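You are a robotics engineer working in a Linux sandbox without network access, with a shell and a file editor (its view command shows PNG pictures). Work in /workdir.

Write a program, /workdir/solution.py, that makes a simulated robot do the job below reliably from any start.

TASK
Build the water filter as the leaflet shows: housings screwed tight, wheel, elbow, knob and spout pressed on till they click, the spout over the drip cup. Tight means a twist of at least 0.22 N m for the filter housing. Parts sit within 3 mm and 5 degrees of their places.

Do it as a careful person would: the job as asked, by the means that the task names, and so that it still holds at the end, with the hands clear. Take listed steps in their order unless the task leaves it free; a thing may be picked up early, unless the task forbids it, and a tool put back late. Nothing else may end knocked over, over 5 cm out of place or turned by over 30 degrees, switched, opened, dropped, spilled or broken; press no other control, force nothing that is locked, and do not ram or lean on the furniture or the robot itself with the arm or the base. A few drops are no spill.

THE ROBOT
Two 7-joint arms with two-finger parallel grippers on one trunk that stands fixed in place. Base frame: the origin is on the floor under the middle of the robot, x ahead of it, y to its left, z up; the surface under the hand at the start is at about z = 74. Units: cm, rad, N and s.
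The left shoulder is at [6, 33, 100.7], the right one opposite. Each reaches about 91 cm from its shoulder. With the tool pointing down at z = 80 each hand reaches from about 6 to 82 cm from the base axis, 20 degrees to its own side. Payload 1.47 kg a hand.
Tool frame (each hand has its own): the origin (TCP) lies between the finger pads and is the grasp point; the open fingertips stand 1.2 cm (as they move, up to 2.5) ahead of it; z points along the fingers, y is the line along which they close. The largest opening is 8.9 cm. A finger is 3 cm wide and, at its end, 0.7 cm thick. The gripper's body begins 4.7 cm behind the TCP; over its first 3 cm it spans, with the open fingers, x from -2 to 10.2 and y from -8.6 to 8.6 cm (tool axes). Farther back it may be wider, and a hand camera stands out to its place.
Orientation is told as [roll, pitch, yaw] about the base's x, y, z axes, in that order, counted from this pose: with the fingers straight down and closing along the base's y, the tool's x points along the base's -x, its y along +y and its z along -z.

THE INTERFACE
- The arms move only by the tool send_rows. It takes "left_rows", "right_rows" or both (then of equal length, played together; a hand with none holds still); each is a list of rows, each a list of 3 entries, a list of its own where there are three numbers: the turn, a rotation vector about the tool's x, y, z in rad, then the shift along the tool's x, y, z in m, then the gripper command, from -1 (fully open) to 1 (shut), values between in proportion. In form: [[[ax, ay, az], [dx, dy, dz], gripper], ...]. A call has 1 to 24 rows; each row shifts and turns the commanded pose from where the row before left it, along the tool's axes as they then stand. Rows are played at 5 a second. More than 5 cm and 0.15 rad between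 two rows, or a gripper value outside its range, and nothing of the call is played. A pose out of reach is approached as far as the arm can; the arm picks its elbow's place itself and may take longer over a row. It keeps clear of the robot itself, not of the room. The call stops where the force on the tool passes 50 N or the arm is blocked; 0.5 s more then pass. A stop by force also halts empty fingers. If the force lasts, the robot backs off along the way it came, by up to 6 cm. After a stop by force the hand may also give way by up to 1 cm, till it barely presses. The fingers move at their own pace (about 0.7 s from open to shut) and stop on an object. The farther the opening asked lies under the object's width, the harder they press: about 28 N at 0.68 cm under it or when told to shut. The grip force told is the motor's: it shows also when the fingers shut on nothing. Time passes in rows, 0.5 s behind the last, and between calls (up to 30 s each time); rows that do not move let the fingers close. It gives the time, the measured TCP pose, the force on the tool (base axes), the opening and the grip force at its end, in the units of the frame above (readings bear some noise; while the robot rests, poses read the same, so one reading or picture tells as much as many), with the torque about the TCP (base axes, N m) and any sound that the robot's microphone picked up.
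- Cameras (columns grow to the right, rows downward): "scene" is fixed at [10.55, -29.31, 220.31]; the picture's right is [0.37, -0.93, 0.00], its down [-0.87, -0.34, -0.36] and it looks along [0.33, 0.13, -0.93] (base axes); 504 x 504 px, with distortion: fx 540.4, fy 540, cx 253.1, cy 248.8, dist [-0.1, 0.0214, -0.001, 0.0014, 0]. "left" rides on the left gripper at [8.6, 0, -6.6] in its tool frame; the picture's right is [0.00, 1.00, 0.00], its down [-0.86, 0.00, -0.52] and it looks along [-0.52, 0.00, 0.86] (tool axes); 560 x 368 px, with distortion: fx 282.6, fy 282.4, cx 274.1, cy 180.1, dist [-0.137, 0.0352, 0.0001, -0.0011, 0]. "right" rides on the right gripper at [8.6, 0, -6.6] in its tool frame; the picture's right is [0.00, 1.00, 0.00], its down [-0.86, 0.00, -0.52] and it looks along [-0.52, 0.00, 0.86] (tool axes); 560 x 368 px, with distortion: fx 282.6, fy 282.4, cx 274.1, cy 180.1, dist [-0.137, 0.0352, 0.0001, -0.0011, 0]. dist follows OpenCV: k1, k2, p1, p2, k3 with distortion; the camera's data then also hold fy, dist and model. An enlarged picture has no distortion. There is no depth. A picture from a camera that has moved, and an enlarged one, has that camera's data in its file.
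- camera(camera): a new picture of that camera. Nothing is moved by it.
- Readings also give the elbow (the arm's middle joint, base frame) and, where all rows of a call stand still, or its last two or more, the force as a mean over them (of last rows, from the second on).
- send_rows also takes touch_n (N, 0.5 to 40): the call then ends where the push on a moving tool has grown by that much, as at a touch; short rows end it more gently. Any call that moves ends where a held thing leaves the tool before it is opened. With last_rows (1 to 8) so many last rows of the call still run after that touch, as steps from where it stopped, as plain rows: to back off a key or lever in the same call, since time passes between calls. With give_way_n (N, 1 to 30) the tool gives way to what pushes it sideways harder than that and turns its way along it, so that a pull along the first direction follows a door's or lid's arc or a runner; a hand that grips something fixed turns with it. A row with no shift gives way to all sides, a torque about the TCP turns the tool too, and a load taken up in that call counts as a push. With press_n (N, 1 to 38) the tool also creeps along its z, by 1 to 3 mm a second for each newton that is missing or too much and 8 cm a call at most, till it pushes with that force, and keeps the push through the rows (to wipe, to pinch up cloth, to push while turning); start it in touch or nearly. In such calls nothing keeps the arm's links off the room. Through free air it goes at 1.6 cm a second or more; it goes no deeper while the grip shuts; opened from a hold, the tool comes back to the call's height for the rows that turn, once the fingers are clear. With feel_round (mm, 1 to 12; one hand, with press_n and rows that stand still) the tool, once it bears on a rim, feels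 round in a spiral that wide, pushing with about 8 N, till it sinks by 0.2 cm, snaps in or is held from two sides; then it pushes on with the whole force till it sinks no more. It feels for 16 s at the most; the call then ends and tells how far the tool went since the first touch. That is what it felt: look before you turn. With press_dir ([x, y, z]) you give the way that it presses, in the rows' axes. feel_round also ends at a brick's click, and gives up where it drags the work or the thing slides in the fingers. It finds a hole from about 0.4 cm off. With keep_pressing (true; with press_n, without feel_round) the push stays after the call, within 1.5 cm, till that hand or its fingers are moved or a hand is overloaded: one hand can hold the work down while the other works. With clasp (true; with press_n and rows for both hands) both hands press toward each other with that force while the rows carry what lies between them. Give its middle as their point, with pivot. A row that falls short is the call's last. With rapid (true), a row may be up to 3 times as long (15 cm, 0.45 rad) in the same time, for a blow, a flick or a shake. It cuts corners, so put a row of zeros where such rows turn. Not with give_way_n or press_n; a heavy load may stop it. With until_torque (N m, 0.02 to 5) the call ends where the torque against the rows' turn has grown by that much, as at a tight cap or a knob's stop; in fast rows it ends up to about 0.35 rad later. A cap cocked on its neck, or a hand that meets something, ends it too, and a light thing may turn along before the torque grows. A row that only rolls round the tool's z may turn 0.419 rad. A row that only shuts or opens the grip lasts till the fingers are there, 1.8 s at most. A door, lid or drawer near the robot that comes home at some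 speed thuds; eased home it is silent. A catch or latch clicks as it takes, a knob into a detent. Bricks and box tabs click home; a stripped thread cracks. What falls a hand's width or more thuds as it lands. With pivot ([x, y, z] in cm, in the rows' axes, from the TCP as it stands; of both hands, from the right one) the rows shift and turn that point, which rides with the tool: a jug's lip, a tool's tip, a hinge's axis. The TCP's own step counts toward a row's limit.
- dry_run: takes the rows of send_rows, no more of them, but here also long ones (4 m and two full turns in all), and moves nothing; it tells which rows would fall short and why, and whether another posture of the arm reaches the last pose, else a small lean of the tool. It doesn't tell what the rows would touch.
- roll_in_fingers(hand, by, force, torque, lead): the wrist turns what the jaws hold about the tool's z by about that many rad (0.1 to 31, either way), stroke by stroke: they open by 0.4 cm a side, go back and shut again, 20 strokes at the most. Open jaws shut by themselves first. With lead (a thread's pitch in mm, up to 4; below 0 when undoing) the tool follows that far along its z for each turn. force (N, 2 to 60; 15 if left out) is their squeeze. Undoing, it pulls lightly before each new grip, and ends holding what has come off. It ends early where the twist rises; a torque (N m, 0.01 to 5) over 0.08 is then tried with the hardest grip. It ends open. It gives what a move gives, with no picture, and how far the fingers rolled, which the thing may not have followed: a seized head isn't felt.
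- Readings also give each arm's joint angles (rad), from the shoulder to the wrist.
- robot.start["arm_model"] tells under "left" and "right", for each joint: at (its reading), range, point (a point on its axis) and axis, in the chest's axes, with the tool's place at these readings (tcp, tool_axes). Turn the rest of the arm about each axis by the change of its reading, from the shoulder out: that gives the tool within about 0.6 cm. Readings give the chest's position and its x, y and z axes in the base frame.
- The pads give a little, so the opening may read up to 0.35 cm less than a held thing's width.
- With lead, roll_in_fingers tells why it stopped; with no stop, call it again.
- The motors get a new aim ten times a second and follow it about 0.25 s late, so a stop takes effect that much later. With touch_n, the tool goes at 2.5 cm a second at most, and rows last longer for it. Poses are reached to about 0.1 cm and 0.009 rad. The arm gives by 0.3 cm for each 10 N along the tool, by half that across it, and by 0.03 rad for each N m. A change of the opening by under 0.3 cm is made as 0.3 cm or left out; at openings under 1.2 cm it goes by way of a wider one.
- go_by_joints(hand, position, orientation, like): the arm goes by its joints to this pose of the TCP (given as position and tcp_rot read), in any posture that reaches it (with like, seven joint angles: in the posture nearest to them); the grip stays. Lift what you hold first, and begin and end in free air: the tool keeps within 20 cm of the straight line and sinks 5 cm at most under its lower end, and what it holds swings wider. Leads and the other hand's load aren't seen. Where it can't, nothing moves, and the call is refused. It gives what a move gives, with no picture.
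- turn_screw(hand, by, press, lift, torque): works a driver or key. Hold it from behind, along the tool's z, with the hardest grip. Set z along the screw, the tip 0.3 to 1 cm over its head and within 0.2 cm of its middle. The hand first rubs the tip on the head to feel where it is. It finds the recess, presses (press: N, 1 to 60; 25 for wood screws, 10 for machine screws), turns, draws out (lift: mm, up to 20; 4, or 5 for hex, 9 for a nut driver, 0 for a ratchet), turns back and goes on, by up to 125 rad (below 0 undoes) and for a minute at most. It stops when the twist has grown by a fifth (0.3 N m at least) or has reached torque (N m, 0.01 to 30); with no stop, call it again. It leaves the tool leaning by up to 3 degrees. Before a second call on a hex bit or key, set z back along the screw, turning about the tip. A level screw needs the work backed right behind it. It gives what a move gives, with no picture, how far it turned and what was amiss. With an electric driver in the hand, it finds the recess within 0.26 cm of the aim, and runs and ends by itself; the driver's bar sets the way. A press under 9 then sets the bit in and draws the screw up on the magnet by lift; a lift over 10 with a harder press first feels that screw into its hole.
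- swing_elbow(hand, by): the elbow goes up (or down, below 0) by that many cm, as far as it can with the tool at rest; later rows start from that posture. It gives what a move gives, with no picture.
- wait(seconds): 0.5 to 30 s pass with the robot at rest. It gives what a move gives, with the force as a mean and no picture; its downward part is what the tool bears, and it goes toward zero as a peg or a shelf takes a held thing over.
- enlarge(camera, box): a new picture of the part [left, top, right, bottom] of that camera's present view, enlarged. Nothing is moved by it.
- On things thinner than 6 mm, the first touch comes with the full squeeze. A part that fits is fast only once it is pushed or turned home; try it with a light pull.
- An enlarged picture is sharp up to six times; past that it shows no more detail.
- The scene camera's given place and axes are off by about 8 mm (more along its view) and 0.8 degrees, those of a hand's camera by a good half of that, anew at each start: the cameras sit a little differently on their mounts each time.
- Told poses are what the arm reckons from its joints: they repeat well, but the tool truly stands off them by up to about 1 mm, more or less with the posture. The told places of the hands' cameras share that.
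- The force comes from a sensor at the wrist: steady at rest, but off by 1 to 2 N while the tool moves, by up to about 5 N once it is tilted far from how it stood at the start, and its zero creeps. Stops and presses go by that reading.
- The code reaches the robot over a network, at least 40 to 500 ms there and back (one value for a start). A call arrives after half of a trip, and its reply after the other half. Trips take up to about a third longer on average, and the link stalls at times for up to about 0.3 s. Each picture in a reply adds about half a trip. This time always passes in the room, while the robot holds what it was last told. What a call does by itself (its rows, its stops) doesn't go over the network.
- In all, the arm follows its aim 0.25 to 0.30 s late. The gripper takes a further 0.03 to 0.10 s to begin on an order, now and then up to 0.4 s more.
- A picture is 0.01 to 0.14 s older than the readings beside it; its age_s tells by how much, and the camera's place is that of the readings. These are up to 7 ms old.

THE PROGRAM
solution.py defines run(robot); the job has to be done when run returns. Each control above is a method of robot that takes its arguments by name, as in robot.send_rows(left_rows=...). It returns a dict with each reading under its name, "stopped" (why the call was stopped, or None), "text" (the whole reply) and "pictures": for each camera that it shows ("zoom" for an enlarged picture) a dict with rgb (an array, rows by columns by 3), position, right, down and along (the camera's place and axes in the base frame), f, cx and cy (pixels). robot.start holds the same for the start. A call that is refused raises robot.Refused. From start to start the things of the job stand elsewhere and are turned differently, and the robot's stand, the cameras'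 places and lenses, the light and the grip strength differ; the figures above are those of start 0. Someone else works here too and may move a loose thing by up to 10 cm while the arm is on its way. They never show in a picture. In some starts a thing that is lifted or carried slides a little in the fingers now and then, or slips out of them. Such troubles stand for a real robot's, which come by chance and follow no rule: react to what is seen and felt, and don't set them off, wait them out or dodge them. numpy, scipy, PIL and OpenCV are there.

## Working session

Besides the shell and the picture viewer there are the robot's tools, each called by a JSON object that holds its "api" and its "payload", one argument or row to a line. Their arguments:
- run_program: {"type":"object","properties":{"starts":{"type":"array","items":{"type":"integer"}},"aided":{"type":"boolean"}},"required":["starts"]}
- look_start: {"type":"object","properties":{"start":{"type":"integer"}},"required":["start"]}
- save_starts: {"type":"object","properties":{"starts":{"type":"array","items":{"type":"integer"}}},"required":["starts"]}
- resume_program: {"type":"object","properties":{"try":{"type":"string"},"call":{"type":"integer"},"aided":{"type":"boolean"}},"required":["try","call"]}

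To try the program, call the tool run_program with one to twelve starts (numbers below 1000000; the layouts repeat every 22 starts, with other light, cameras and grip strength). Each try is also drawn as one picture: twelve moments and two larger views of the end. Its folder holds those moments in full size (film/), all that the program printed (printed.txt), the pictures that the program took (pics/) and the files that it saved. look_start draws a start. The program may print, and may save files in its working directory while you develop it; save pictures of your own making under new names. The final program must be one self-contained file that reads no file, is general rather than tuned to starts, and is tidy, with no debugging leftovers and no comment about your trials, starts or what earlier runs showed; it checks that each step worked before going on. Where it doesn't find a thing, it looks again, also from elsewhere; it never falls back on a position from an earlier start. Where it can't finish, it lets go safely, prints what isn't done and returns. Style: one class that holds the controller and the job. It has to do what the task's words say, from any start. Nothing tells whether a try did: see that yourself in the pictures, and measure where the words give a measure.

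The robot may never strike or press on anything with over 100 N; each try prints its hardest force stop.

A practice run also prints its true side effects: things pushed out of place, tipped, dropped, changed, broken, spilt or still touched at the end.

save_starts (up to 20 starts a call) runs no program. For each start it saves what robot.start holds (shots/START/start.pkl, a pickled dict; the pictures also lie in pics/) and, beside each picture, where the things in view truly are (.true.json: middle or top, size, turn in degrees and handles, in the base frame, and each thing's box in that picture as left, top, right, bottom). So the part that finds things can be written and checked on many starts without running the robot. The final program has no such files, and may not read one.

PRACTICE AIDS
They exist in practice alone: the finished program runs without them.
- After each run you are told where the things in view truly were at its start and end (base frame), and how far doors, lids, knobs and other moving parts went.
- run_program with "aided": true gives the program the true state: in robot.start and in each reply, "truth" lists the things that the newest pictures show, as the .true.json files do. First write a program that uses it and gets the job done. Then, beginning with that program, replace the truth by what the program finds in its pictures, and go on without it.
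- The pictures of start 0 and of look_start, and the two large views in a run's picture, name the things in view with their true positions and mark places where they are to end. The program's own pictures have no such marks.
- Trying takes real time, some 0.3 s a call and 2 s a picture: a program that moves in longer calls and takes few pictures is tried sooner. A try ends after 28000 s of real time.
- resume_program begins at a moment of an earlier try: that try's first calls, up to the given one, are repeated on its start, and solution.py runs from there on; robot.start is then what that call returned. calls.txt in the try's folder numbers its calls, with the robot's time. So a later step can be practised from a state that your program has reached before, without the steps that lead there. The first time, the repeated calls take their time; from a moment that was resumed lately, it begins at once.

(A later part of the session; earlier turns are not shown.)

```bash
cd /workdir && cat src/c_vision.py
```

```text
# ---------------------------------------------------------------- pictures

def camera_of(picture):
    axes = np.column_stack([picture["right"], picture["down"], picture["along"]])
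    return pose(picture["position"], Rotation.from_matrix(axes).as_matrix())


def tones_of(rgb):
    return np.log(np.float32(rgb) + 8) @ np.float32([[1 / 3, 1, -0.5], [1 / 3, 0, 1], [1 / 3, -1, -0.5]])


def lens_of(picture, tool):
    """A hand camera: its told place, its error there, and how like each colour its pixel values are."""
    tones = tones_of(picture["rgb"][::3, ::3].reshape(-1, 3))
    wood = np.median(tones[tones[:, 1] > np.percentile(tones[:, 1], 90) - 0.25], 0)
    tones = tones_of(np.indices((64, 64, 64)).reshape(3, -1).T * 4 + 1.5) - wood
    likeness = [np.exp(-0.5 * np.square((tones - mean) / deviation).sum(1)) for mean, deviation in COLOURS.values()]
    return SimpleNamespace(told=inverse(tool) @ camera_of(picture), error=np.zeros(6),
                           likeness=np.uint8(255 * np.column_stack(likeness)))


def view_of(picture, lens, tool, gap):
    """A picture with its told camera pose, its edge field and the part that the fingers leave clear."""
    logs = np.log(cv2.GaussianBlur(picture["rgb"].astype(np.float32), (0, 0), 1.0) + 25)
    gx, gy = (cv2.Sobel(logs, cv2.CV_32F, dx, 1 - dx, scale=1 / 8) for dx in (1, 0))
    xx, xy, yy = ((a * b).mean(2) for a, b in ((gx, gx), (gx, gy), (gy, gy)))
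    grain = np.float32(2.5 * np.median(xx + yy) + 1e-5)
    view = SimpleNamespace(rgb=cv2.GaussianBlur(picture["rgb"], (0, 0), 0.6), lens=lens, tool=tool, blockers=[],
                           edges=np.dstack([xx - yy, 2 * xy, xx + yy]) / grain, told=camera_of(picture),
                           dist=picture["dist"], focal=np.array([picture["f"], picture["fy"]]),
                           middle=np.array([picture["cx"], picture["cy"]]), clear=np.ones(logs.shape[:2], np.uint8))
    view.clear = clear_of(view, [(shape_of(fingers(gap)), tool)])
    return view


def clear_of(view, placed):
    """The view's mask of clear pixels, less those that the placed shapes cover."""
    covered = np.zeros_like(view.clear)
    for shape, frame in placed:
        for solid in shape.solids:
            outline = pixels_of(view, carry(frame, skin(shape_of([solid]), solid.half.max() / 2)))
            outline = outline[np.abs(outline).max(1) < 2000].round().astype(np.int32)
            if len(outline):
                cv2.fillConvexPoly(covered, cv2.convexHull(outline), 1)
    return view.clear & cv2.erode(1 - covered, np.ones((7, 7)), borderValue=0)


def colours_at(view, pixels):
    """How like each of the colours the picture is at the pixels, from 0 to 255."""
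    red, green, blue = np.moveaxis(sample(view.rgb, pixels).astype(np.int32) >> 2, -1, 0)
    return view.lens.likeness.take(red << 12 | green << 6 | blue, axis=0)


def camera_in(view):
    """Where the camera truly was, by what is known of its lens's place on the hand."""
    return view.told @ twisted(view.lens.error)


def pixels_of(view, points, camera=None):
    """Where points show in a view; those that it cannot show are put far outside it."""
    local = carry(inverse(camera_in(view) if camera is None else camera), points)
    x, y = np.moveaxis(local[..., :2] / local[..., 2:].clip(1e-3), -1, 0).clip(-50, 50)
    r2 = x * x + y * y
    k1, k2, p1, p2, _ = view.dist
    gain = 1 + r2 * (k1 + k2 * r2)
    bent = np.stack([x * gain + 2 * p1 * x * y + p2 * (r2 + 2 * x * x),
                     y * gain + 2 * p2 * x * y + p1 * (r2 + 2 * y * y)], -1)
    return np.where((r2 < 2.5)[..., None], bent * view.focal + view.middle, -1e4)


def sample(image, pixels):
    grid = pixels.astype(np.float32)
    return cv2.remap(image, grid if grid.ndim == 3 else grid[None], None, cv2.INTER_LINEAR)


def unblocked(view, points):
    """Which points lie in the picture, with neither the fingers nor a known thing before them."""
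    if not len(points):
        return np.zeros(0, bool)
    free = sample(view.clear, pixels_of(view, points))[0] > 0
    eye, middle = camera_in(view)[:3, 3], points.mean(0)
    sight = eye + np.linspace(0, 1, 30)[:, None] * (middle - eye)
    for shape, frame in view.blockers:
        back = inverse(frame)
        if distance_to(shape, carry(back, sight)).min() < np.linalg.norm(points - middle, axis=1).max() + 1:
            free &= ~hidden(shape, carry(back, points), carry(back, eye), -0.08)
    return free


def visible_edges(view, shape, frame, spacing):
    """The shape's edges that this view should show: points, pixels and picture normals."""
    eye = carry(inverse(frame), camera_in(view)[:3, 3])
    if spacing not in shape.creases:
        shape.creases[spacing] = creases(shape, spacing)
    points, tangents = (np.vstack(pair) for pair in zip(shape.creases[spacing], limbs(shape, eye, spacing)))
    shown = ~hidden(shape, points, eye)
    points, tangents = carry(frame, points[shown]), tangents[shown] @ frame[:3, :3].T
    pixels = pixels_of(view, points)
    ahead = pixels_of(view, points + 0.01 * tangents) - pixels
    shown = unblocked(view, points)
    return points[shown], pixels[shown], unit(ahead[shown])[:, ::-1] * [1, -1]


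def edge_strength(view, pixels, normals):
    """Contrast across the normals, and all contrast, in units of the picture's grain."""
    field = sample(view.edges, pixels)
    nx, ny = normals[:, :1], normals[:, 1:]
    return field[..., 0] * (nx * nx - ny * ny) + field[..., 1] * 2 * nx * ny, field[..., 2]


def edge_agreement(view, pixels, normals):
    across, total = edge_strength(view, pixels, normals)
    return across / (total + 3)


def edge_match(view, pixels, normals):
    """How plainly an edge shows at or next to each pixel, from 0 to 1."""
    return edge_agreement(view, pixels[:, None] + np.array([-1, 0, 1])[:, None] * normals[:, None], normals).max(1)


def nudged(frame, twist, pivot):
    """The frame after a shift twist[:3] and a turn twist[3:] about the pivot."""
    return pose(pivot + twist[:3], turn(twist[3:])) @ pose(-pivot) @ frame


def fit_edges(views, shape, frame, freedoms, reach, spacing=0.25, lenses=()):
    """Moves a pose till the shape's edges lie on those in the views.

    freedoms are twists about the shape's middle, each as long as the pose may be off that way;
    reach is how far edges are sought. The places of the given lenses on their hands are fitted too.
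    Returns the pose and the share of edge points that found an edge.
    """
    freedoms = np.reshape(freedoms, (-1, 6))
    start, pivot = frame, carry(frame, shape.frames[:, :3, 3].mean(0))
    own, play = len(freedoms), np.array([0.45] * 3 + [0.007] * 3)
    values = np.concatenate([np.zeros(own), *(lens.error / play for lens in lenses)])
    for width in reach * np.array([1, 0.5, 0.25, 0.12]):
        rows, offsets, strengths, scales = [], [], [], []
        for view in views:
            points, pixels, normals = visible_edges(view, shape, frame, spacing)
            if len(points) < 5:
                continue
            scale = view.focal[0] / np.linalg.norm(points - camera_in(view)[:3, 3], axis=1).mean()
            moved = [pixels_of(view, carry(nudged(np.eye(4), 1e-3 * twist, pivot), points)) for twist in freedoms]
            moved += [pixels_of(view, points, camera_in(view) @ twisted(1e-3 * twist)) if lens is view.lens else pixels
                      for lens in lenses for twist in np.diag(play)]
            rows.append(np.stack([((m - pixels) * normals).sum(1) for m in moved], 1) * 1e3 / scale)
            steps = np.linspace(-1, 1, 41) * max(2.5 * width * scale, 4)
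            across = edge_strength(view, pixels[:, None] + steps[:, None] * normals[:, None], normals)[0]
            before, peak, after = across[:, :-2], across[:, 1:-1], across[:, 2:]
            fine = 0.5 * (before - after) / np.minimum(before - 2 * peak + after, -1e-6)
            offsets.append((steps[1:-1] + fine.clip(-1, 1) * (steps[1] - steps[0])) / scale)
            strengths.append(np.where((peak > before) & (peak >= after), peak.clip(0) / (peak.clip(0) + 8), 0))
            scales.append(np.full((len(points), 1), max(width, 0.7 / scale, 0.03)))
        if not rows:
            return start, 0.0
        rows, offsets, strengths, scales = (np.vstack(v) for v in (rows, offsets, strengths, scales))
        change = np.zeros_like(values)
        for _ in range(6):
            weights = strengths * np.exp(-0.5 * ((offsets - (rows @ change)[:, None]) / scales) ** 2)
            found = weights.max(1)
            goal = (weights ** 2 * offsets).sum(1) / ((weights ** 2).sum(1) + 1e-9)
            trust = found / (found + 0.25) / scales[:, 0] ** 2 * spacing / 2
            change = np.linalg.solve(rows.T @ (rows * trust[:, None]) + np.eye(len(values)),
                                     rows.T @ (goal * trust) - values)
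        values += change
        frame = nudged(start, values[:own] @ freedoms, pivot)
        for lens, error in zip(lenses, values[own:].reshape(-1, 6)):
            lens.error = error * play
    return frame, found.mean()


def freedoms_of(shifts=(), turns=()):
    return [np.r_[s, 0, 0, 0] for s in shifts] + [np.r_[0, 0, 0, t] for t in turns]


# ---------------------------------------------------------------- finding things

MAP_LOW, MAP_CELL, MAP_SIZE = np.array([22.0, -72.0]), 0.4, (211, 341)
MAP_INDICES = np.moveaxis(np.indices(MAP_SIZE), 0, -1)
MAP = MAP_LOW + MAP_CELL * MAP_INDICES
FLOOR_LOW, FLOOR_CELL, FLOOR_SIZE = np.array([-30.0, -90.0]), 0.25, np.array([560, 720])


def cells_of(points):
    cells = ((points[..., :2] - FLOOR_LOW) / FLOOR_CELL).astype(int).clip(0, FLOOR_SIZE - 1)
    return cells[..., 0], cells[..., 1]


def from_above(view, height):
    """Where the map's cells show in the view, at a height over the table, and how steeply."""
    knots = np.insert(MAP[::5, ::5], 2, TABLE + height, -1)
    found = np.dstack([pixels_of(view, knots), unit(camera_in(view)[:3, 3] - knots)[..., 2]])
    found = sample(np.float32(found), MAP_INDICES[..., ::-1] / 5)
    return found[..., :2], found[..., 2]


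def map_cells(points):
    cells = np.round((points[..., :2] - MAP_LOW) / MAP_CELL).astype(int).clip(0, np.subtract(MAP_SIZE, 1))
    return cells[..., 0], cells[..., 1]


def unexplained(view, things, room):
    """The view's mask of pixels that show neither fingers, nor known things, nor the room."""
    rows, columns = view.clear.shape
    pixels = np.moveaxis(np.mgrid[2:columns:4, 2:rows:4], 0, -1).swapaxes(0, 1)
    rays = cv2.undistortPoints(((pixels - view.middle) / view.focal).reshape(-1, 1, 2), np.eye(3), np.array(view.dist))
    camera = camera_in(view)
    rays = np.insert(rays.reshape(pixels.shape), 2, 1, -1) @ camera[:3, :3].T
    open_table = room[map_cells(camera[:3, 3] + rays * (TABLE - camera[2, 3]) / rays[..., 2:].clip(None, -0.01))] == 0
    open_table = cv2.resize(np.uint8(open_table), (columns, rows), interpolation=cv2.INTER_NEAREST)
    return open_table & clear_of(view, [(thing.kind.shape, thing.frame) for thing in things])


def colour_maps(views, things, room):
    """A function that gives, for a height, the views' mean likeness of each map cell to each colour."""
    masks = [unexplained(view, things, cv2.erode(room, square(7))) for view in views]

    @cache
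    def maps_at(height):
        total, weights = 0, 0.15
        for view, mask in zip(views, masks):
            pixels, steepness = from_above(view, height)
            weight = sample(mask, pixels) * steepness ** 3
            total, weights = total + colours_at(view, pixels) * weight[..., None], weights + weight
        return np.moveaxis(total / weights[..., None], -1, 0).astype(np.uint8, order="C")
    return maps_at


def template_of(kind, rest):
    """Points on a resting thing's top and underside, and points round it, with colours and weights."""
    points = carry(rest, kind.shape.skin)
    order = np.argsort(points[:, 2])
    low = points[:, :2].min(0) - 2
    cells = np.round((points[:, :2] - low) / 0.25).astype(int)
    top, bottom = np.full((2, *cells.max(0) + 9), -1)
    top[tuple(cells[order].T)], bottom[tuple(cells[order[::-1]].T)] = order, order[::-1]
    inside, outside = (0.25 * cv2.distanceTransform(np.uint8(mask), cv2.DIST_L2, 3) for mask in (top >= 0, top < 0))
    shuffled, core = np.random.default_rng(0).permutation, inside >= min(0.45, inside.max())
    own = shuffled(np.r_[top[core], top[core], bottom[core]])[:int(14 + 1.2 * core.sum() ** 0.5)]
    around = low + 0.25 * shuffled(np.argwhere((outside > 0.7) & (outside < 1.3)))[:len(own)]
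    return (np.vstack([points[own], np.c_[around, points[own, 2]]]), np.tile(kind.shape.tints[own], 2),
            np.repeat([1, -0.7], len(own)) / len(own))


def is_round(kind, frame):
    return kind.symmetry > 2 and abs(frame[2, 2]) > 0.99


def proposals(maps_at, kind, rests, allowed):
    """For each spot where the colours fit a kind of thing, best first: its cell and likely poses."""
    scores, poses = [], []
    for rest in rests:
        points, tints, weights = template_of(kind, rest)
        middle = points[weights > 0].mean(0) * [1, 1, 0]
        sector = 2 * np.pi / (kind.symmetry if rest[2, 2] > 0.99 else 1)
        step = np.clip(2.6 / np.ptp(points, axis=0).max(), 0.07, 0.4)
        for yaw in [0] if is_round(kind, rest) else np.arange(0, sector, step):
            placing = yawed((0, 0, 0), yaw) @ pose(-middle)
            corners = 60 - np.round(carry(placing, points)[:, :2] / MAP_CELL).astype(int)
            score = np.zeros(np.add(MAP_SIZE, 120), np.float32)
            for (x, y), height, tint, weight in zip(corners, points[:, 2], tints, np.float32(weights)):
                score[x:x + MAP_SIZE[0], y:y + MAP_SIZE[1]] += maps_at(round(height))[tint] * weight
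            scores.append(np.uint8(score[60:-60, 60:-60].clip(0)))
            poses.append(placing @ rest)
    scores = np.array(scores)
    best = cv2.blur(np.float32(scores.max(0)), (2, 2))
    peaks = np.argwhere((best == cv2.dilate(best, square(3))) & allowed & (best > 10))
    for x, y in sorted(peaks, key=lambda cell: -best[tuple(cell)]):
        chosen = []
        for index in np.argsort(-scores[:, max(x - 1, 0):x + 2, max(y - 1, 0):y + 2].max((1, 2)).astype(int)):
            frame = shifted(poses[index], (*MAP[x, y], TABLE))
            if is_round(kind, frame) or len(chosen) < 8 and all(np.abs(frame - other).max() > 0.55 for other in chosen):
                chosen.append(frame)
        yield (x, y), chosen


def agreement(views, kind, frame):
    """How well the views bear out a thing at this pose, by its colours and its edges, from 0 to 1."""
    scores, weights = [], []
    for view in views:
        _, pixels, normals = visible_edges(view, kind.shape, frame, 0.3)
        eye, points = carry(inverse(frame), camera_in(view)[:3, 3]), kind.shape.skin[:200 + len(kind.shape.skin) // 50]
        shown = np.flatnonzero(~hidden(kind.shape, points, eye) & unblocked(view, carry(frame, points)))
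< truncated lines 287-304 >
...p(0, 1) ** 0.7
    return chosen


def square(size):
    return np.ones((2 * round(size / MAP_CELL / 2) + 1,) * 2, np.uint8)


def bare_table(views, things=()):
    """Which map cells some view shows as wood, and which ones the things hide in all views."""
    wood, framed, seen = np.zeros((3, *MAP_SIZE), bool)
    for view in views:
        pixels, steepness = from_above(view, 0)
        clear = clear_of(view, [(thing.kind.shape, thing.frame) for thing in things])
        shown = (sample(view.clear, pixels) > 0) & (steepness > 0.45)
        wood |= shown & (colours_at(view, pixels)[..., 0] > 70)
        framed, seen = framed | shown, seen | shown & (sample(clear, pixels) > 0)
    return cv2.morphologyEx(np.uint8(wood), cv2.MORPH_OPEN, square(0.8)) > 0, framed & ~seen


def room_of(wood):
    """Heights over the table of the walls and of the leaflets that lean in front of the back wall."""
    broad = cv2.morphologyEx(np.uint8(wood), cv2.MORPH_OPEN, square(3)) > 0
    x, y = np.moveaxis(MAP, -1, 0)
    right = np.percentile(np.where(broad, y, 0).min(1)[broad.any(1)], 25)
    back = np.percentile(np.where(broad, x, 0).max(0)[broad.any(0)], 85)
    walls = (y < right) | (x > back)
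    covered = cv2.morphologyEx(np.uint8(~wood & ~walls & (x > back - 24)), cv2.MORPH_OPEN, square(13)) > 0
    depth = np.cumsum(covered, 0) * MAP_CELL
    return np.where(walls, 130, np.where(depth > 0, (1 + 2.5 * depth).clip(None, 30), 0)).astype(np.float32)


def searched(views, kind, frame, shifts, turns):
    """The pose, among these small changes of it, at which the thing's edges are best borne out; and how well."""
    pivot = carry(frame, kind.middle)
    scores, count = np.zeros((len(turns), len(shifts))) - 0.3 * np.linalg.norm(shifts, axis=1), 20
    for view in views:
        points, pixels, normals = visible_edges(view, kind.shape, frame, kind.shape.half.max() ** 0.5 / 4)
        if len(points) > 8:
            moves = pixels_of(view, points.mean(0) + shifts) - pixels_of(view, points.mean(0))
            count += len(points)
            for index, twist in enumerate(turns):
                turned = pixels_of(view, carry(nudged(np.eye(4), np.r_[0, 0, 0, twist], pivot), points))
                scores[index] += edge_agreement(view, turned[:, None] + moves, normals).sum(0)
    index, shift = np.unravel_index(scores.argmax(), scores.shape)
    return nudged(frame, np.r_[shifts[shift], turns[index]], pivot), scores.max() / count


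def grid_of(reach, step, first=X, second=Y):
    steps = np.arange(-round(reach / step), round(reach / step) + 1) * step
    return np.array([a * first + b * second for a in steps for b in steps if np.hypot(a, b) < reach + step / 2])


def settled(views, kind, frames, reach):
    """The pose, near one of these, at which a thing rests in the views; and how well they bear it out."""
    views, shifts = best_views(views, frames[0], kind), grid_of(reach, 0.25)
    step = min(0.8 / np.ptp(kind.shape.skin[:200], axis=0).max(), 0.14)
    rough = [searched(views, kind, frame, shifts, np.outer([0] if is_round(kind, frame) else range(-2, 3), Z * step))
             for frame in frames]
    fits = []
    for frame, _ in sorted(rough, key=lambda pair: -pair[1])[:2]:
        freedoms = freedoms_of([0.3 * X, 0.3 * Y], [] if is_round(kind, frame) else [Z * step])
        frame = fit_edges(views, kind.shape, frame, freedoms, 0.25, kind.shape.half.max() ** 0.5 / 6)[0]
        fits.append((frame, agreement(views, kind, frame)))
    return max(fits, key=lambda pair: pair[1] + 0.03 * (is_upright(pair[0]) and pair[0][2, 3] > TABLE + 0.5))


def footprints(things, margin):
    """The map cells that the things stand over, or within the margin of."""
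    covered = np.zeros(MAP_SIZE, np.uint8)
    for thing in things:
        covered[map_cells(carry(thing.frame, thing.kind.shape.skin))] = 1
    return cv2.dilate(covered, square(2 * margin)) > 0


SURE, LIKELY = 0.5, 0.28


def find(views, maps_at, kind, count, allowed, tumbled=False):
    """The likely places of things of a kind, the surest first; the search ends once count are sure."""
    tried, taken = [], ~allowed
    for cell, frames in proposals(maps_at, kind, kind.rests + kind.raised + kind.tumbles * tumbled, allowed):
        if taken[cell]:
            continue
        tried.append(thing_at(kind, *settled(views, kind, frames, 1.25)))
        if tried[-1].score > SURE:
            taken = taken | footprints(tried[-1:], 1.2)
        if sum(thing.score > SURE for thing in tried) == count or len(tried) == 25:
            break
    return sorted((thing for thing in tried if thing.score > LIKELY), key=lambda thing: -thing.score)


def overlaps(thing, things):
    """Whether a thing would stand in the same place as one of the others."""
    points = carry(thing.frame, thing.kind.shape.skin[:200])
    return any(np.mean(distance_to(other.kind.shape, carry(inverse(other.frame), points)) < 0.3) > 0.25 for other in things)


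def middle_of(thing):
    return carry(thing.frame, thing.kind.middle)


def spread(frames, points):
    return points @ frames[:, :3, :3].swapaxes(1, 2) + frames[:, None, :3, 3]


# ---------------------------------------------------------------- finding what has fallen

def outlines_of(kind, random):
    """For many lines of sight, some edge points with their tangents and some face points that show along it."""
    sights, rows = unit(random.normal(size=(400, 3))), []
    rims = creases(kind.shape, 0.15)
    for eye in kind.middle + 30 * sights:
        points, tangents = (np.vstack(pair) for pair in zip(rims, limbs(kind.shape, eye, 0.15)))
        edges = np.flatnonzero(~hidden(kind.shape, points, eye))
        edges = edges[np.linspace(0, len(edges) - 1, 36).astype(int)]
        faces = np.resize(np.flatnonzero(~hidden(kind.shape, kind.shape.skin[:150], eye)), 12)
        rows.append((np.vstack([points[edges], kind.shape.skin[faces]]), tangents[edges], kind.shape.tints[faces]))
    return sights, *(np.array(column) for column in zip(*rows))


def novelty_of(view):
    """For each pixel: the edge there unless it is a known thing's, how far the view is free, and if the edge counts."""
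    known, depth = np.zeros_like(view.clear), np.where(view.clear, 200, 0).astype(np.float32)
    blockers, camera = view.blockers, camera_in(view)
    for shape, frame in blockers:
        points = carry(frame, shape.skin)
        pixels = pixels_of(view, points).round().astype(int)
        shown = ((pixels >= 0) & (pixels < known.shape[::-1])).all(1)
        np.minimum.at(depth, tuple(pixels[shown].T[::-1]), np.float32((points[shown] - camera[:3, 3]) @ camera[:3, 2]))
        if shown.any():
            known[tuple(visible_edges(view, shape, frame, 0.1)[1].astype(int).T[::-1])] = 1
    fresh = 1 - cv2.dilate(known, np.ones((4, 4)))
    edges = view.edges[..., :2] / (view.edges[..., 2:] + 3) * fresh[..., None]
    return edges, cv2.morphologyEx(depth, cv2.MORPH_OPEN, np.ones((4, 4))), fresh


def evidence(view, field, outlines, frames):
    """How much a view speaks for a thing at each of many poses, by its colours and the unexplained edges."""
    sights, points, tangents, tints = outlines
    frames = inverse(camera_in(view)) @ frames
    nearest = (-frames[:, None, :3, 3] @ frames[:, :3, :3] @ sights.T)[:, 0].argmax(1)
    points, tangents = spread(frames, points[nearest]), tangents[nearest] @ frames[:, :3, :3].swapaxes(1, 2)
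    pixels, count = pixels_of(view, points, np.eye(4)), tangents.shape[1]
    straight, slanted, depth, fresh = np.moveaxis(sample(field, pixels), -1, 0)
    shown = points[..., 2] < depth + 0.5
    along = tangents[..., :2] - tangents[..., 2:] * points[:, :count, :2] / points[:, :count, 2:]
    x, y = along[..., 0], along[..., 1]
    edges = (straight[:, :count] * (y * y - x * x) - slanted[:, :count] * 2 * x * y) / (x * x + y * y + 1e-6)
    colours = np.take_along_axis(colours_at(view, pixels[:, count:]), tints[nearest][..., None], -1)[..., 0]
    return (((edges - 0.1 * fresh[:, :count]) * shown[:, :count]).mean(1)
            + 0.4 * (((colours / 110).clip(0, 1) - 0.6) * shown[:, count:]).mean(1))


def jostled(frames, middle, shift, angle, random):
    """The poses after random shifts, and turns about their middles, of about that size."""
    turned = frames.copy()
    turned[:, :3, :3] = Rotation.from_rotvec(random.normal(size=(len(frames), 3)) * angle).as_matrix() @ frames[:, :3, :3]
    turned[:, :3, 3] += (frames - turned)[:, :3, :3] @ middle + random.normal(size=(len(frames), 3)) * shift
    return turned


def is_sunk(kind, frame, blockers):
    """Whether a thing at this pose would reach into the table or into one of the placed shapes."""
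    points = carry(frame, kind.shape.skin[:300])
    depths = np.max([TABLE - points[:, 2], *(-distance_to(shape, carry(inverse(at), points)) for shape, at in blockers)], 0)
    return np.mean(depths > 0.35) > 0.02


def dots_on(view, grid):
    """How many dark dots the view shows on the face of a drip grid at this pose."""
    face = np.insert(np.moveaxis(np.mgrid[-1.7:1.7:0.08, -1.7:1.7:0.08], 0, -1), 2, 2.5, -1)
    grey = sample(view.rgb, pixels_of(view, carry(grid, face))).mean(-1)
    return cv2.connectedComponents(np.uint8(grey < 0.75 * np.median(grey)))[0] - 1


def lead_of(views, kind, first, second):
    """How much more the views speak for the first pose than for the second, by the edges in which they differ."""
    lead = 1.5 * (first - second)[2, 2]
    for view in views:
        edges = [visible_edges(view, kind.shape, frame, 0.2)[1:] for frame in (first, second)]
        least = 0.4 * view.focal[0] / np.linalg.norm((view.told - first)[:3, 3])
        apart = np.linalg.norm(edges[0][0][:, None] - edges[1][0], axis=-1) > least
        for sign, frame, (pixels, normals), own in zip((1, -1), (first, second), edges, (apart.all(1), apart.all(0))):
            if kind is GRID and angle_between((view.told - frame)[:3, 3], frame[:3, 2]) < 1:
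                lead += sign * 2 * (dots_on(view, frame) - 8)
            if own.any():
                lead += sign * (edge_match(view, pixels[own], normals[own]) - LIKELY).sum()
    return lead - 1000 * (int(is_sunk(kind, first, views[0].blockers)) - is_sunk(kind, second, views[0].blockers))


def laid_flat(kind, frame):
    """The pose at rest on the table that this one is near to; or None."""
    for rest, twin in product(kind.rests + kind.tumbles, frame @ kind.twins):
        if twin[2, :3] @ rest[2, :3] > 0.985:
            level = nudged(twin, np.r_[0, 0, 0, np.cross(twin[:3, :3] @ rest[2, :3], Z)], carry(frame, kind.middle))
            if abs(level[2, 3] - TABLE - rest[2, 3]) < 0.4:
                return shifted(level, Z * (TABLE + rest[2, 3] - level[2, 3]))
    return None


def best_fit(views, kind, frames):
    """The pose that the views bear out best, fitted freely from each of these; and how well."""
    def merit(frame):
        return agreement(views, kind, frame) + 0.05 * (laid_flat(kind, frame) is not None) - is_sunk(kind, frame, views[0].blockers)

    freedoms = freedoms_of(0.3 * np.eye(3), 0.1 * np.eye(3))
    twins = max((fit_edges(views, kind.shape, frame, freedoms, 0.3, 0.15)[0] for frame in frames), key=merit) @ kind.twins
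    frame = twins[twins[:, 2, 2].round(3).argmax()]
    return frame, agreement(views, kind, frame)


def fallen_poses(kind, heights, point, reach, leaning, random):
    """Random poses round a point in which a thing would rest on these heights, lying flat or leaning."""
    count, rests = 100000, np.array(kind.rests + kind.tumbles + [np.eye(4)] * 2 * leaning)
    frames = turns_of(72)[random.integers(72, size=count)] @ rests[random.integers(len(rests), size=count)]
    frames = jostled(frames, kind.middle, 0, leaning * random.choice([0.15, 0.35, 0.7], (count, 1)), random)
    away = unit(random.normal(size=(count, 3)) * (1, 1, 0)) * reach * random.random((count, 1)) ** 0.7
    frames[:, :3, 3] = point + away - frames[:, :3, :3] @ kind.middle
    points = spread(frames, kind.shape.skin[:50])
    frames[:, 2, 3] += np.sort(heights[cells_of(points)] - points[..., 2], 1)[np.arange(count), -random.choice([1, 1, 3, 6], count)]
    return frames


def best_coloured(views, kind, frames, random):
    """The fifth of these poses at which the views have the thing's colours most."""
    points, likeness = spread(frames, kind.shape.skin[:5]).reshape(-1, 500, 3), 0
    for view in views:
        colours = colours_at(view, pixels_of(view, points)).reshape(len(frames), 5, -1)
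        likeness += colours[:, range(5), kind.shape.tints[:5]].clip(0, 90).sum(1)
    return frames[np.argsort(-(likeness * random.uniform(0.6, 1, len(frames))))[:len(frames) // 5]]


NARROWING = ((1000, 0.4, 3.0), (500, 0.3, 2.5), (250, 0.25, 2.0), (120, 0.2, 1.5), (80, 0.15, 1.0), (50, 0.1, 0.7), (40, 0.07, 0.7))


def find_fallen(views, kind, heights, point, reach, hints=()):
    """The likeliest pose near a point of a thing that may lie anyhow, on anything."""
    random, starts = np.random.default_rng(0), list(hints)
    outlines, novelties = outlines_of(kind, random), [novelty_of(view) for view in views]
    size = np.linalg.norm(kind.shape.skin[:200] - kind.middle, axis=1).mean()

    def scores_of(frames, blur):
        fields = [np.dstack([cv2.GaussianBlur(edges, (0, 0), blur) * (1 + blur / 5), depth, fresh]) for edges, depth, fresh in novelties]
        scores = np.concatenate([sum(evidence(view, field, outlines, some) for view, field in zip(views, fields))
                                 for some in np.array_split(frames, len(frames) // 2000 + 1)])
        return scores + (spread(frames, kind.shape.skin[:60])[..., 2].min(1) - TABLE + 0.2).clip(None, 0)

    for leaning in (0, 1):
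        frames = best_coloured(views, kind, fallen_poses(kind, heights, point, reach, leaning, random), random)
        scores = scores_of(frames, 3.0)
        for keep, step, blur in NARROWING:
            frames = frames[np.argsort(-scores)[:keep]]
            shift, angle = step * np.array([1, 1, leaning]), step / size * np.array([leaning, leaning, 1])
            tries = np.array([frames, *(jostled(frames, kind.middle, shift, angle, random) for _ in range(4000 // keep + 6))])
            scores = scores_of(tries.reshape(-1, 4, 4), blur).reshape(-1, keep)
            frames, scores = tries[scores.argmax(0), range(keep)], scores.max(0)
        for frame in frames[np.argsort(-scores)]:
            if len(starts) < len(hints) + 3 + 4 * leaning and all(np.abs(frame - other)[:, 2:].max() > 0.4 for other in starts):
                starts.append(frame)
    best = best_fit(views, kind, starts)
    flipped = best_fit(views, kind, [best[0] @ pose(Z * (2 * kind.middle[2] + rise), turn(Y * np.pi)) for rise in (-0.7, 0, 0.7)])
    frame, score = flipped if flipped[1] > best[1] - 0.1 and lead_of(views, kind, flipped[0], best[0]) > 0 else best
    flat = laid_flat(kind, frame)
    return thing_at(kind, frame, score, flat=False) if flat is None else thing_at(kind, flat, score)
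```

```bash
cd /workdir && cat src/d_planning.py src/e_robot.py
```

```text
# ---------------------------------------------------------------- arms

LEVERS = np.array([60, 60, 45, 45, 25, 25, 12])
BALL_POINTS = unit(np.array([X, -X, Y, -Y, -Z, X - Z, -X - Z, Y - Z, -Y - Z]))


def arm_of(start, hand):
    """An arm's joints as twists in the base frame, and balls that cover its links."""
    model = start["arm_model"][hand]
    chest = pose(start["chest position"], np.transpose(start["chest axes"]))
    points, axes = carry(chest, model["point"]), unit(np.array(model["axis"]) @ chest[:3, :3].T)
    twists = np.zeros((7, 4, 4))
    twists[:, :3, :3], twists[:, :3, 3] = np.cross(np.eye(3), axes[:, None]), np.cross(points, axes)
    tool = chest @ pose(model["tcp"], Rotation.from_matrix(np.transpose(model["tool_axes"])).as_matrix())
    side = 1 if hand == "left" else -1
    shoulder, elbow, wrist, flange = points[[1, 3, 5, 6]]
    fore, out = axes[4] * np.sign(axes[4] @ (wrist - elbow)), side * axes
    runs = [(2, (shoulder + points[2]) / 2, points[2], 6.0, 3), (3, elbow, elbow + 7.5 * out[3], 5.2, 2),
            (3, elbow + 7 * out[3], wrist - 20 * fore, 5.2, 3), (3, wrist - 16 * fore, wrist - 13 * fore, 5.0, 2),
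            (4, wrist - 13 * fore + 2 * out[5], wrist + 6 * out[5], 4.5, 4), (5, wrist, wrist + 3 * out[5], 4.8, 2),
            (5, flange - 11 * tool[:3, 2], flange, 4.6, 3)]
    link, middle, radius = (np.array(column) for column in zip(*(
        (link, middle, radius) for link, a, b, radius, count in runs for middle in np.linspace(a, b, count))))
    return SimpleNamespace(side=side, shoulder=shoulder, rest=np.array(model["at"]), twists=twists, tool=tool,
                           limits=np.transpose(model["range"]) + [[0.1], [-0.1]], points=points, axes=axes,
                           link=link, middle=middle, radius=radius)


def link_motions(arm, joints):
    """How each link has moved from the arm's rest, for a list of postures."""
    change = (np.atleast_2d(joints) - arm.rest)[..., None, None]
    motions = np.eye(4) + np.sin(change) * arm.twists + (1 - np.cos(change)) * (arm.twists @ arm.twists)
    for index in range(1, 7):
        motions[:, index] = motions[:, index - 1] @ motions[:, index]
    return motions


def tools_at(arm, joints):
    return link_motions(arm, joints)[:, 6] @ arm.tool


def arm_points(arm, joints):
    motions = link_motions(arm, joints)[:, arm.link]
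    middles = (motions[..., :3, :3] @ arm.middle[..., None])[..., 0] + motions[..., :3, 3]
    return (middles[:, :, None] + arm.radius[:, None, None] * BALL_POINTS).reshape(len(middles), -1, 3)


def solve_joints(arm, tools, joints, swivel=None, rounds=12):
    """Postures near the given ones that reach the tool poses, and whether they do.

    With swivel, the third joint is drawn to that angle and the last one may wrap round.
    """
    joints = np.array(np.broadcast_to(joints, (len(tools), 7)))
    low, high = arm.limits.copy()
    if swivel is not None:
        low[6], high[6] = -np.inf, np.inf
    for count in range(rounds):
        motions = link_motions(arm, joints)
        reached = motions[:, 6] @ arm.tool
        axes = (motions[..., :3, :3] @ arm.axes[..., None])[..., 0]
        points = (motions[..., :3, :3] @ arm.points[..., None])[..., 0] + motions[..., :3, 3]
        jacobian = np.concatenate([np.cross(axes, reached[:, None, :3, 3] - points) / 30, axes], -1)
        twist = Rotation.from_matrix(tools[:, :3, :3] @ reached[:, :3, :3].swapaxes(1, 2)).as_rotvec()
        error = np.c_[(tools[:, :3, 3] - reached[:, :3, 3]) / 30, twist]
        step = np.zeros_like(joints)
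        if swivel is not None and count < rounds - 5:
            step[:, 2] = swivel - joints[:, 2]
        wanted = error[..., None] - jacobian.swapaxes(1, 2) @ step[..., None]
        step += (jacobian @ np.linalg.solve(jacobian.swapaxes(1, 2) @ jacobian + 1e-3 * np.eye(6), wanted))[..., 0]
        joints = (joints + step / np.abs(step / 0.5).max(1, keepdims=True).clip(1)).clip(low, high)
    joints[:, 6] = (joints[:, 6] + np.pi) % (2 * np.pi) - np.pi
    return joints, (np.linalg.norm(error, axis=1) < 0.003) & (np.abs(joints[:, 6]) <= arm.limits[1, 6] + 1e-6)


def first_guess(arm, tools):
    """Rough postures with the elbow up, from which the tool poses can be solved."""
    away = tools[:, :3, 3] - 22 * tools[:, :3, 2] - arm.shoulder
    stretch = np.linalg.norm(away, axis=1) / 70
    joints = np.zeros((len(tools), 7))
    joints[:, 0] = -arm.side * np.arctan2(away[:, 1], away[:, 0])
    joints[:, 1], joints[:, 3], joints[:, 5] = 1.6 * stretch - 0.8, 3.2 - 2.2 * stretch, 1.2
    relative = tools_at(arm, joints)[:, :3, :3].swapaxes(1, 2) @ tools[:, :3, :3]
    sense = np.sign(arm.axes[6] @ arm.tool[:3, 2])
    joints[:, 6] = sense * np.arctan2(relative[:, 1, 0] - relative[:, 0, 1], relative[:, 0, 0] + relative[:, 1, 1])
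    return joints


# ---------------------------------------------------------------- room to move

MARGINS = np.array([0.15, 0.5, 1.0, 2.0])
BLOCKED = 1000.0


def relief_of(ground, things):
    """The height of all that stands on each cell of the table, widened by each of the margins."""
    heights = ground.copy()
    for thing in things:
        points = carry(thing.frame, thing.kind.shape.skin)
        np.maximum.at(heights, cells_of(points), points[:, 2].astype(np.float32))
    sizes = 2 * np.round(MARGINS / FLOOR_CELL - 0.15).astype(int) + 1
    return np.dstack([cv2.dilate(heights, cv2.getStructuringElement(cv2.MORPH_ELLIPSE, (n, n))) for n in sizes])


def crowding(relief, points, costs=(BLOCKED, 3.0, 1.0, 0.3), above=0.05):
    """For each set of points, the cost of the margins that it does not keep."""
    return (relief[cells_of(points)] + above > points[..., 2:]).any(-2) @ np.array(costs)


def postures_for(arm, relief, tools, nearby=()):
    """The best posture for each tool pose, and its cost.

    nearby holds lists of poses which the arm must also reach from there, by rows.
    """
    swivels = np.array([0.0, -0.6, 0.6])
    count = len(tools)
    tools, swivel = np.tile(tools, (len(swivels), 1, 1)), np.repeat(swivels, count)
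    joints, reached = solve_joints(arm, tools, first_guess(arm, tools), swivel, 18)
    costs = np.where(reached, 0.4 * np.abs(swivel), BLOCKED)
    for others in (None, *nearby):
        live = np.flatnonzero(costs < BLOCKED)
        if not len(live):
            break
        there = joints[live]
        if others is not None:
            there, reached = solve_joints(arm, others[live % count], there, rounds=6)
            costs[live] += BLOCKED * (~reached | (np.abs(there - joints[live]).max(1) > 0.9))
        strain = 4 * (np.abs(there[:, 3] - 1.7) - 0.95).clip(0) + 2 * (np.abs(there[:, 6]) - 2.6).clip(0)
        costs[live] += (crowding(relief, arm_points(arm, there), (BLOCKED, BLOCKED, 6, 2), 1.0) + strain) / (1 + len(nearby))
    best = costs.reshape(-1, count).argmin(0) * count + np.arange(count)
    return joints[best], np.where(costs[best] < BLOCKED / 4, costs[best], BLOCKED)


def parked(joints):
    """A folded posture in front of the arm's own shoulder."""
    return np.array([-0.1, -0.8, 0.0, 2.55, 0.0, 1.4, np.clip(joints[6], -2.6, 2.6)])


def ways_out(arm, joints):
    """Postures through which a move can leave or reach this one: higher, and nearer the shoulder."""
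    tool, home = tools_at(arm, [joints, parked(joints)])
    inward = (home - tool)[:3, 3] * [1, 1, 0]
    tools = np.array([shifted(tool, Z * up + inward * share)
                      for up, share in ((6, 0), (14, 0), (6, 0.15), (14, 0.15), (22, 0.15), (14, 0.4), (24, 0.4))])
    postures, reached = solve_joints(arm, tools, joints, rounds=8)
    return [joints, *postures[reached], parked(joints)]


def effort(first, second):
    return np.linalg.norm((second - first) * LEVERS, axis=-1)


def best_route(arm, relief, start, goal, carried):
    """The clearest and shortest list of postures from start to goal, after its cost."""
    @cache
    def cost_of(first, second):
        first, second = np.array(first), np.array(second)
        length = effort(first, second)
        steps = np.linspace(first, second, int(length / 2.5) + 2)[1:]
        hand = crowding(relief, spread(tools_at(arm, steps), carried), (BLOCKED, 60, 25, 10), 1.5)
        links = crowding(relief, arm_points(arm, steps), (BLOCKED, 200, 25, 5), 2.0)
        return (length > 0) * (length + 8 + hand.sum() + links.sum())

    routes = [(start, a, b, goal) for a in ways_out(arm, start) for b in ways_out(arm, goal)]
    best = np.inf, None
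    for length, index in sorted((effort(np.array(r[:-1]), np.array(r[1:])).sum(), i) for i, r in enumerate(routes)):
        if length > best[0]:
            break
        route = routes[index]
        cost = sum(cost_of(tuple(a), tuple(b)) for a, b in zip(route, route[1:]))
        if cost < best[0]:
            best = cost, route
    return best


# ---------------------------------------------------------------- choosing grasps

HOVER = 7.0


def way_up(tools):
    """The steepest way by which open jaws can leave what stands between them."""
    return unit(Z - tools[..., :3, 1] * tools[..., 2:3, 1])


def raised(tools, rise):
    tools = tools.copy()
    tools[..., :3, 3] += rise * way_up(tools)
    return tools


def within_reach(arm, tools):
    """A quick test that rules out most tool poses that the arm cannot take."""
    wrists = tools[..., :3, 3] - 22 * tools[..., :3, 2]
    return ((np.abs(tools[..., 2, 1]) < 0.6) & (tools[..., 2, 2] < 0.1) & (arm.side * tools[..., 1, 3] > -CROSSING)
            & (np.linalg.norm(wrists - arm.shoulder, axis=-1) < 73))


def reach_for(arm, relief, frames, grasps, plays, rise):
    """For each grasp, the best of the frames to use it at: its cost, its index and the posture above it.

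    The jaws are to have room when open by each of the plays; by a third one only if that can be.
    """
    tools = np.array([frames @ grasp.tool for grasp in grasps])
    costs = BLOCKED * ~within_reach(arm, tools) + 1.5 * (1 + tools[..., 2, 2]) + 3 * np.abs(tools[..., 2, 1])
    for grasp, row, there in zip(grasps, costs, tools):
        for play, worst in zip(plays, (BLOCKED, BLOCKED, 3.0)):
            live, fingers_at = row < BLOCKED, hand_points(min(grasp.width + play, WIDEST))[:-len(BODY_POINTS)]
            row[live] += crowding(relief, spread(there[live], fingers_at), (worst, 0.8, 0.3, 0.1))
        for share in (0, 0.4, 1):
            live = (row < BLOCKED) & ((share == 0) | (np.abs(there[:, 2, 1]) > 0.1))
            row[live] += crowding(relief, spread(raised(there[live], share * rise), BODY_POINTS), (0, BLOCKED, 3, 0.7), 0.5)
    live, joints = costs < BLOCKED, np.zeros((*costs.shape, 7))
    if live.any():
        joints[live], strain = postures_for(arm, relief, raised(tools[live], rise), [tools[live]])
        costs[live] += strain
    best = costs.argmin(1)
    return costs.min(1), best, joints[np.arange(len(grasps)), best]


def cheapest(moves):
    return min(filter(None, moves), key=lambda move: move.cost, default=None)


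def best_move(arms, thing, here, goals=None, there=None, rise=HOVER, choice=None):
    """The best way for one hand to take a thing and, with goals, bring it to one of them; or None.

    here and there are the reliefs that hold at both ends; choice lists other grasps than those of its kind.
    """
    frames, moves = thing.frame @ thing.kind.twins, []
    for hand, arm in arms.items():
        grasps = [grasp for grasp in choice or thing.kind.grasps if all(
            within_reach(arm, ends @ grasp.tool).any() for ends in (frames, goals) if ends is not None)]
        for batch in (grasps[first:first + 8] for first in range(0, len(grasps), 8)):
            if moves and min(move.cost for move in moves) < batch[0].cost + 2:
                break
            costs, starts, postures = reach_for(arm, here, frames, batch, (0, 1.0, 2.4), HOVER)
            live, ends = np.flatnonzero(costs < BLOCKED), np.zeros(len(batch), int)
            if len(live) and goals is not None:
                leaving, ends[live], _ = reach_for(arm, there, goals, [batch[index] for index in live], (0, 0.7), rise)
                costs[live] += leaving
            moves += [SimpleNamespace(cost=cost + grasp.cost, thing=thing, hand=hand, grasp=grasp, frame=frames[start],
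                                      joints=joints, goal=None if goals is None else goals[end])
                      for cost, grasp, start, joints, end in zip(costs, batch, starts, postures, ends) if cost < BLOCKED]
    return cheapest(moves)


def next_kit(views, room):
    """The kit to the left, if its green pegs show; its tall chrome posts hardly do."""
    green = cv2.blur(colour_maps(views, [], room)(6)[list(COLOURS).index("green")], (2, 2))
    pegs = MAP[(green > 70) & (MAP[..., 1] > 30) & (MAP[..., 0] < 66)]
    if not len(pegs):
        return []
    guess = pose((np.median(pegs[:, 0]), pegs[:, 1].min() + 1, TABLE))
    return [thing_at(NEXT_KIT, *settled(views, NEXT_KIT, [guess], 3.0))]


def ground_of(views, things, room):
    """The heights of the table and of all on it that is not of the kit."""
    wood, hidden_cells = bare_table(views, things)
    explained = wood | hidden_cells | footprints(things, 1.0) | (cv2.dilate(room, square(2)) > 0)
    unknown = cv2.morphologyEx(np.uint8(~explained), cv2.MORPH_OPEN, square(2.5))
    corner = [thing.frame[:2, 3] + (-8, 6) for thing in things if thing.kind is NEXT_KIT] + [(46, 44)]
    heights = np.float32(np.max([room, 11 * unknown * (MAP[..., 0] > 34), 16.5 * (MAP > corner[0]).all(-1)], 0))
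    heights[footprints(things, 0.8)] = 0
    rings = [thing.frame[:2, 3] for thing in things if thing.kind is RING and thing.frame[2, 3] > TABLE + 1]
    if len(rings) > 1:
        first, last = max(product(rings, rings), key=lambda pair: np.linalg.norm(pair[0] - pair[1]))
        along, across = np.moveaxis((MAP - (first + last) / 2) @ turn(Z * heading(last - first))[:2, :2], -1, 0)
        heights[(np.abs(along) < np.linalg.norm(last - first) / 2 + 4) & (np.abs(across) < 1.9)] = 1.2
    return TABLE + on_floor(heights)


def on_floor(heights):
    """A map of heights, spread over the finer cells of the floor."""
    return heights[map_cells(FLOOR_LOW + FLOOR_CELL * (np.moveaxis(np.indices(FLOOR_SIZE), 0, -1) + 0.5))]


def free_places(relief, kind, rest, count):
    """For a few spots on the table, the handiest first: the poses there in which a thing leaves room for the fingers."""
    free = relief[..., 0] < TABLE + 0.1
    free[:cells_of(np.array([TABLE_FRONT, 0]))[0]] = False
    room = FLOOR_CELL * cv2.distanceTransform(np.uint8(free), cv2.DIST_L2, 3)
    frames = turns_of(24) @ shifted(rest, -carry(rest, kind.middle) * (1, 1, 0))
    spots = np.array([(x, y, TABLE) for x in np.arange(34.0, 84) for y in np.arange(-44.0, 44)])
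    spare = np.array([room[cells_of(spots[:, None] + points)].min(1) for points in spread(frames, kind.shape.skin[:60])]).T
    costs = np.linalg.norm((spots[:, :2] - (44, 0)) * (1, 0.7), axis=1) / 6 + 1.5 * (5 - spare.max(1)).clip(0)
    costs[spare.max(1) < 1.8] = np.inf
    places = []
    while len(places) < count and costs.min() < np.inf:
        best = costs.argmin()
        roomy = pose(spots[best]) @ frames[spare[best] > min(spare[best].max() - 0.7, 4)]
        rolls = turns_of(2 if kind.symmetry > 2 and not is_round(kind, rest) else 1)
        places.append(np.vstack([roomy @ roll for roll in rolls]))
        costs[np.linalg.norm(spots - spots[best], axis=1) < 6] = np.inf
    return places


def goals_at(base, seat):
    """The poses in which the fingers may leave a part at its seat."""
    return shifted(base.frame @ seat.frames, Z * seat.drop)


# ---------------------------------------------------------------- the robot and its job

class Failure(Exception):
    """A step did not work; suspect is a thing that may not be as it was thought to be."""

    def __init__(self, text, suspect=None):
        super().__init__(text)
        self.suspect = suspect


class Refusal(Failure):
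    """The robot would not do a call."""


class FilterBuilder:
    def __init__(self, robot):
        self.robot, self.state = robot, robot.start
        self.arms = {hand: arm_of(robot.start, hand) for hand in HANDS}
        self.openings = dict.fromkeys(HANDS, WIDEST)
        self.lenses = {hand: lens_of(robot.start["pictures"][hand], self.tool(hand)) for hand in HANDS}
        self.things, self.filled, self.fast = [], [], []
        self.base = self.room = self.load = self.perch = None
        self.hand = HANDS[0]
        self.ground = np.full(FLOOR_SIZE, 200, np.float32)
        (x0, x1), (y0, y1) = cells_of(np.array([[-30, -48], [78, 50]]))
        self.ground[x0:x1, y0:y1] = TABLE + 16

    # ------------------------------------------------------------ moving

    def call(self, control, **arguments):
        """Uses a control; tells why it stopped, if it did."""
        try:
            self.state = {**self.state, **getattr(self.robot, control)(**arguments)}
        except self.robot.Refused as refusal:
            raise Refusal(f"{control} was refused ({refusal})") from refusal
        if self.heard("pop") and self.load is None and self.fast and self.fast[-1].clicks:
            loosened = self.fast.pop()
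            self.set_filled([seat for seat in self.filled if seat is not loosened])
        if self.heard("snap|click") and self.load is not None and self.open_seats()[0].clicks:
            self.fast.append(self.open_seats()[0])
        return self.state["stopped"]

    def heard(self, sound):
        return re.search(rf"heard:.*\b({sound})", self.state["text"]) is not None

    def tool(self, hand):
        axes = Rotation.from_euler("xyz", self.state[f"{hand}_tcp_rot"]).as_matrix() @ FINGERS_DOWN
        return pose(self.state[f"{hand}_position"], axes)

    def joints(self, hand):
        return np.array(self.state[f"{hand}_joint angles"])

    def gap(self, hand):
        return self.state[f"{hand}_finger_gap"]

    def others(self, *left_out):
        return [thing for thing in self.things if not among(thing, left_out)]

    def relief(self, *left_out):
        return relief_of(self.ground, self.others(self.load, *left_out))

    def send(self, hand, steps, **options):
        """Plays turns and shifts in the tool's axes; tells why they stopped, if they did."""
        grip = float(np.clip(1 - 2 * self.openings[hand] / WIDEST, -1, 1))
        rows = [[[float(a) for a in twist], [float(d) / 100 for d in shift], grip] for twist, shift in steps]
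        for first in range(0, len(rows), 24):
            if self.call("send_rows", **{f"{hand}_rows": rows[first:first + 24]}, **options):
                break
        return self.state["stopped"]

    def pass_through(self, hand, tools, **options):
        """Moves the tool through a close row of poses, the first of which it has."""
        steps = [inverse(first) @ second for first, second in zip(tools, tools[1:])]
        return self.send(hand, [(turn_vector(step[:3, :3]), step[:3, 3]) for step in steps], **options)

    def glide(self, hand, goal, step=2.5, **options):
        """Moves the tool on a straight line."""
        tool = self.tool(hand)
        twist, shift = turn_vector(goal[:3, :3] @ tool[:3, :3].T), (goal - tool)[:3, 3]
        shares = np.linspace(0, 1, int(max(np.linalg.norm(shift) / step, np.linalg.norm(twist) / 0.12)) + 2)
        return self.pass_through(hand, [nudged(tool, share * np.r_[shift, twist], tool[:3, 3]) for share in shares], **options)

    def set_opening(self, hand, opening):
        self.openings[hand] = np.clip(opening, 0, WIDEST)
        self.send(hand, [STILL])

    def travel(self, hand, joints, tool=None):
        """Takes the arm to a posture, clear of all that is known to be in the way."""
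        for other in HANDS:
            if other != hand and np.abs(parked(self.joints(other)) - self.joints(other))[:6].max() > 0.1:
                self.follow(other, parked(self.joints(other)), None)
        self.follow(hand, joints, tool)

    def follow(self, hand, goal, tool):
        arm, carried = self.arms[hand], hand_points(self.gap(hand))[::2]
        self.hand = hand
        if self.load is not None and self.load.hand == hand:
            carried = np.vstack([carried, carry(self.load.in_hand, self.load.kind.shape.skin[:300])])
        cost, route = best_route(arm, self.relief(), self.joints(hand), goal, carried)
        self.note("route" if cost < 400 else "ROUTE", hand, round(cost))
        stops = [stop for a, b in zip(route, route[1:]) if effort(a, b) > 0
                 for stop in np.linspace(a, b, int(np.abs(b - a)[:6].max() / 1.3) + 2)[1:]]
        for stop in stops:
            self.go_to(hand, stop, tool if tool is not None and stop is stops[-1] else tools_at(arm, stop)[0])

    def go_to(self, hand, joints, tool):
        """Takes the arm straight to a posture: by its joints, or by rows where that is refused."""
        angles = Rotation.from_matrix(tool[:3, :3] @ FINGERS_DOWN).as_euler("xyz")
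        try:
            self.call("go_by_joints", hand=hand, position=tool[:3, 3].tolist(), orientation=angles.tolist(), like=joints.tolist())
        except Refusal:
            start = self.joints(hand)
            self.note("by rows", start, joints, tool[:3, 3], angles)
            postures = np.linspace(start, joints, int(max(np.abs(joints - start).sum() / 0.12, effort(start, joints) / 1.5)) + 2)
            self.pass_through(hand, [self.tool(hand), *tools_at(self.arms[hand], postures[1:])])
            self.note("by rows", self.joints(hand))
        if self.state["stopped"] or np.linalg.norm((self.tool(hand) - tool)[:3, 3]) > 2:
            raise Failure(f"the {hand} arm was stopped on its way")

    # ------------------------------------------------------------ looking

    def picture(self, hand):
        """A new view from a hand's camera."""
        self.call("camera", camera=hand)
        if self.load is not None:
            self.load.frame = self.tool(self.load.hand) @ self.load.in_hand
        return view_of(self.state["pictures"][hand], self.lenses[hand], self.tool(hand), self.gap(hand))

    def look_at(self, point, distance, hands=HANDS, earlier=()):
        """A view of the point: from overhead where that can be, and unlike the earlier ones."""
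        ways = [Z] + [turn(Z * around) @ turn(Y * lean) @ Z for lean in (0.35, 0.7) for around in EIGHTHS]
        cameras = np.array([pose(point + distance * way, axes_along(-way, turn(Z * roll) @ Y) @ turn(-0.1 * X))
                            for way in ways for roll in EIGHTHS])
        relief, options = self.relief(), []
        sight = point + (cameras[:, None, :3, 3] - point) * np.linspace(0.2, 1, 25)[:, None]
        costs = 4 * (1 + cameras[:, 2, 2]) + crowding(self.relief()[..., :1] * (len(self.things) > 0), sight, [6.0])
        for view in earlier:
            costs += 4 * (1 - np.linalg.norm(cameras[:, :3, 3] - view.told[:3, 3], axis=1) / (0.6 * distance)).clip(0)
            costs += 1.5 * (cameras[:, :3, 0] @ view.told[:3, 0]).clip(0)
        for hand in hands:
            arm, tools = self.arms[hand], cameras @ inverse(self.lenses[hand].told)
            total = costs + 2 * (1 + tools[:, 2, 2]) + BLOCKED * ((arm.side * tools[:, 1, 3] < -CROSSING) | (tools[:, 0, 3] < 25))
            total += crowding(relief, spread(tools, hand_points(self.gap(hand))[::3]), (0, 0, BLOCKED, 5), 3.0)
            live = np.flatnonzero(total < BLOCKED)
            if len(live):
                joints, strain = postures_for(arm, relief, tools[live])
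                total = total[live] + strain + effort(self.joints(hand), joints) / 80
                options.append((total.min(), hand, joints[total.argmin()], tools[live[total.argmin()]]))
        cost, hand, joints, tool = min(options, key=lambda option: option[0], default=(BLOCKED,) * 4)
        if cost >= BLOCKED and distance < 50:
            return self.look_at(point, distance + 6, hands, earlier)
        if cost >= BLOCKED:
            raise Failure(f"no view of {np.round(point[:2])}")
        self.travel(hand, joints, tool)
        return self.picture(hand)
```

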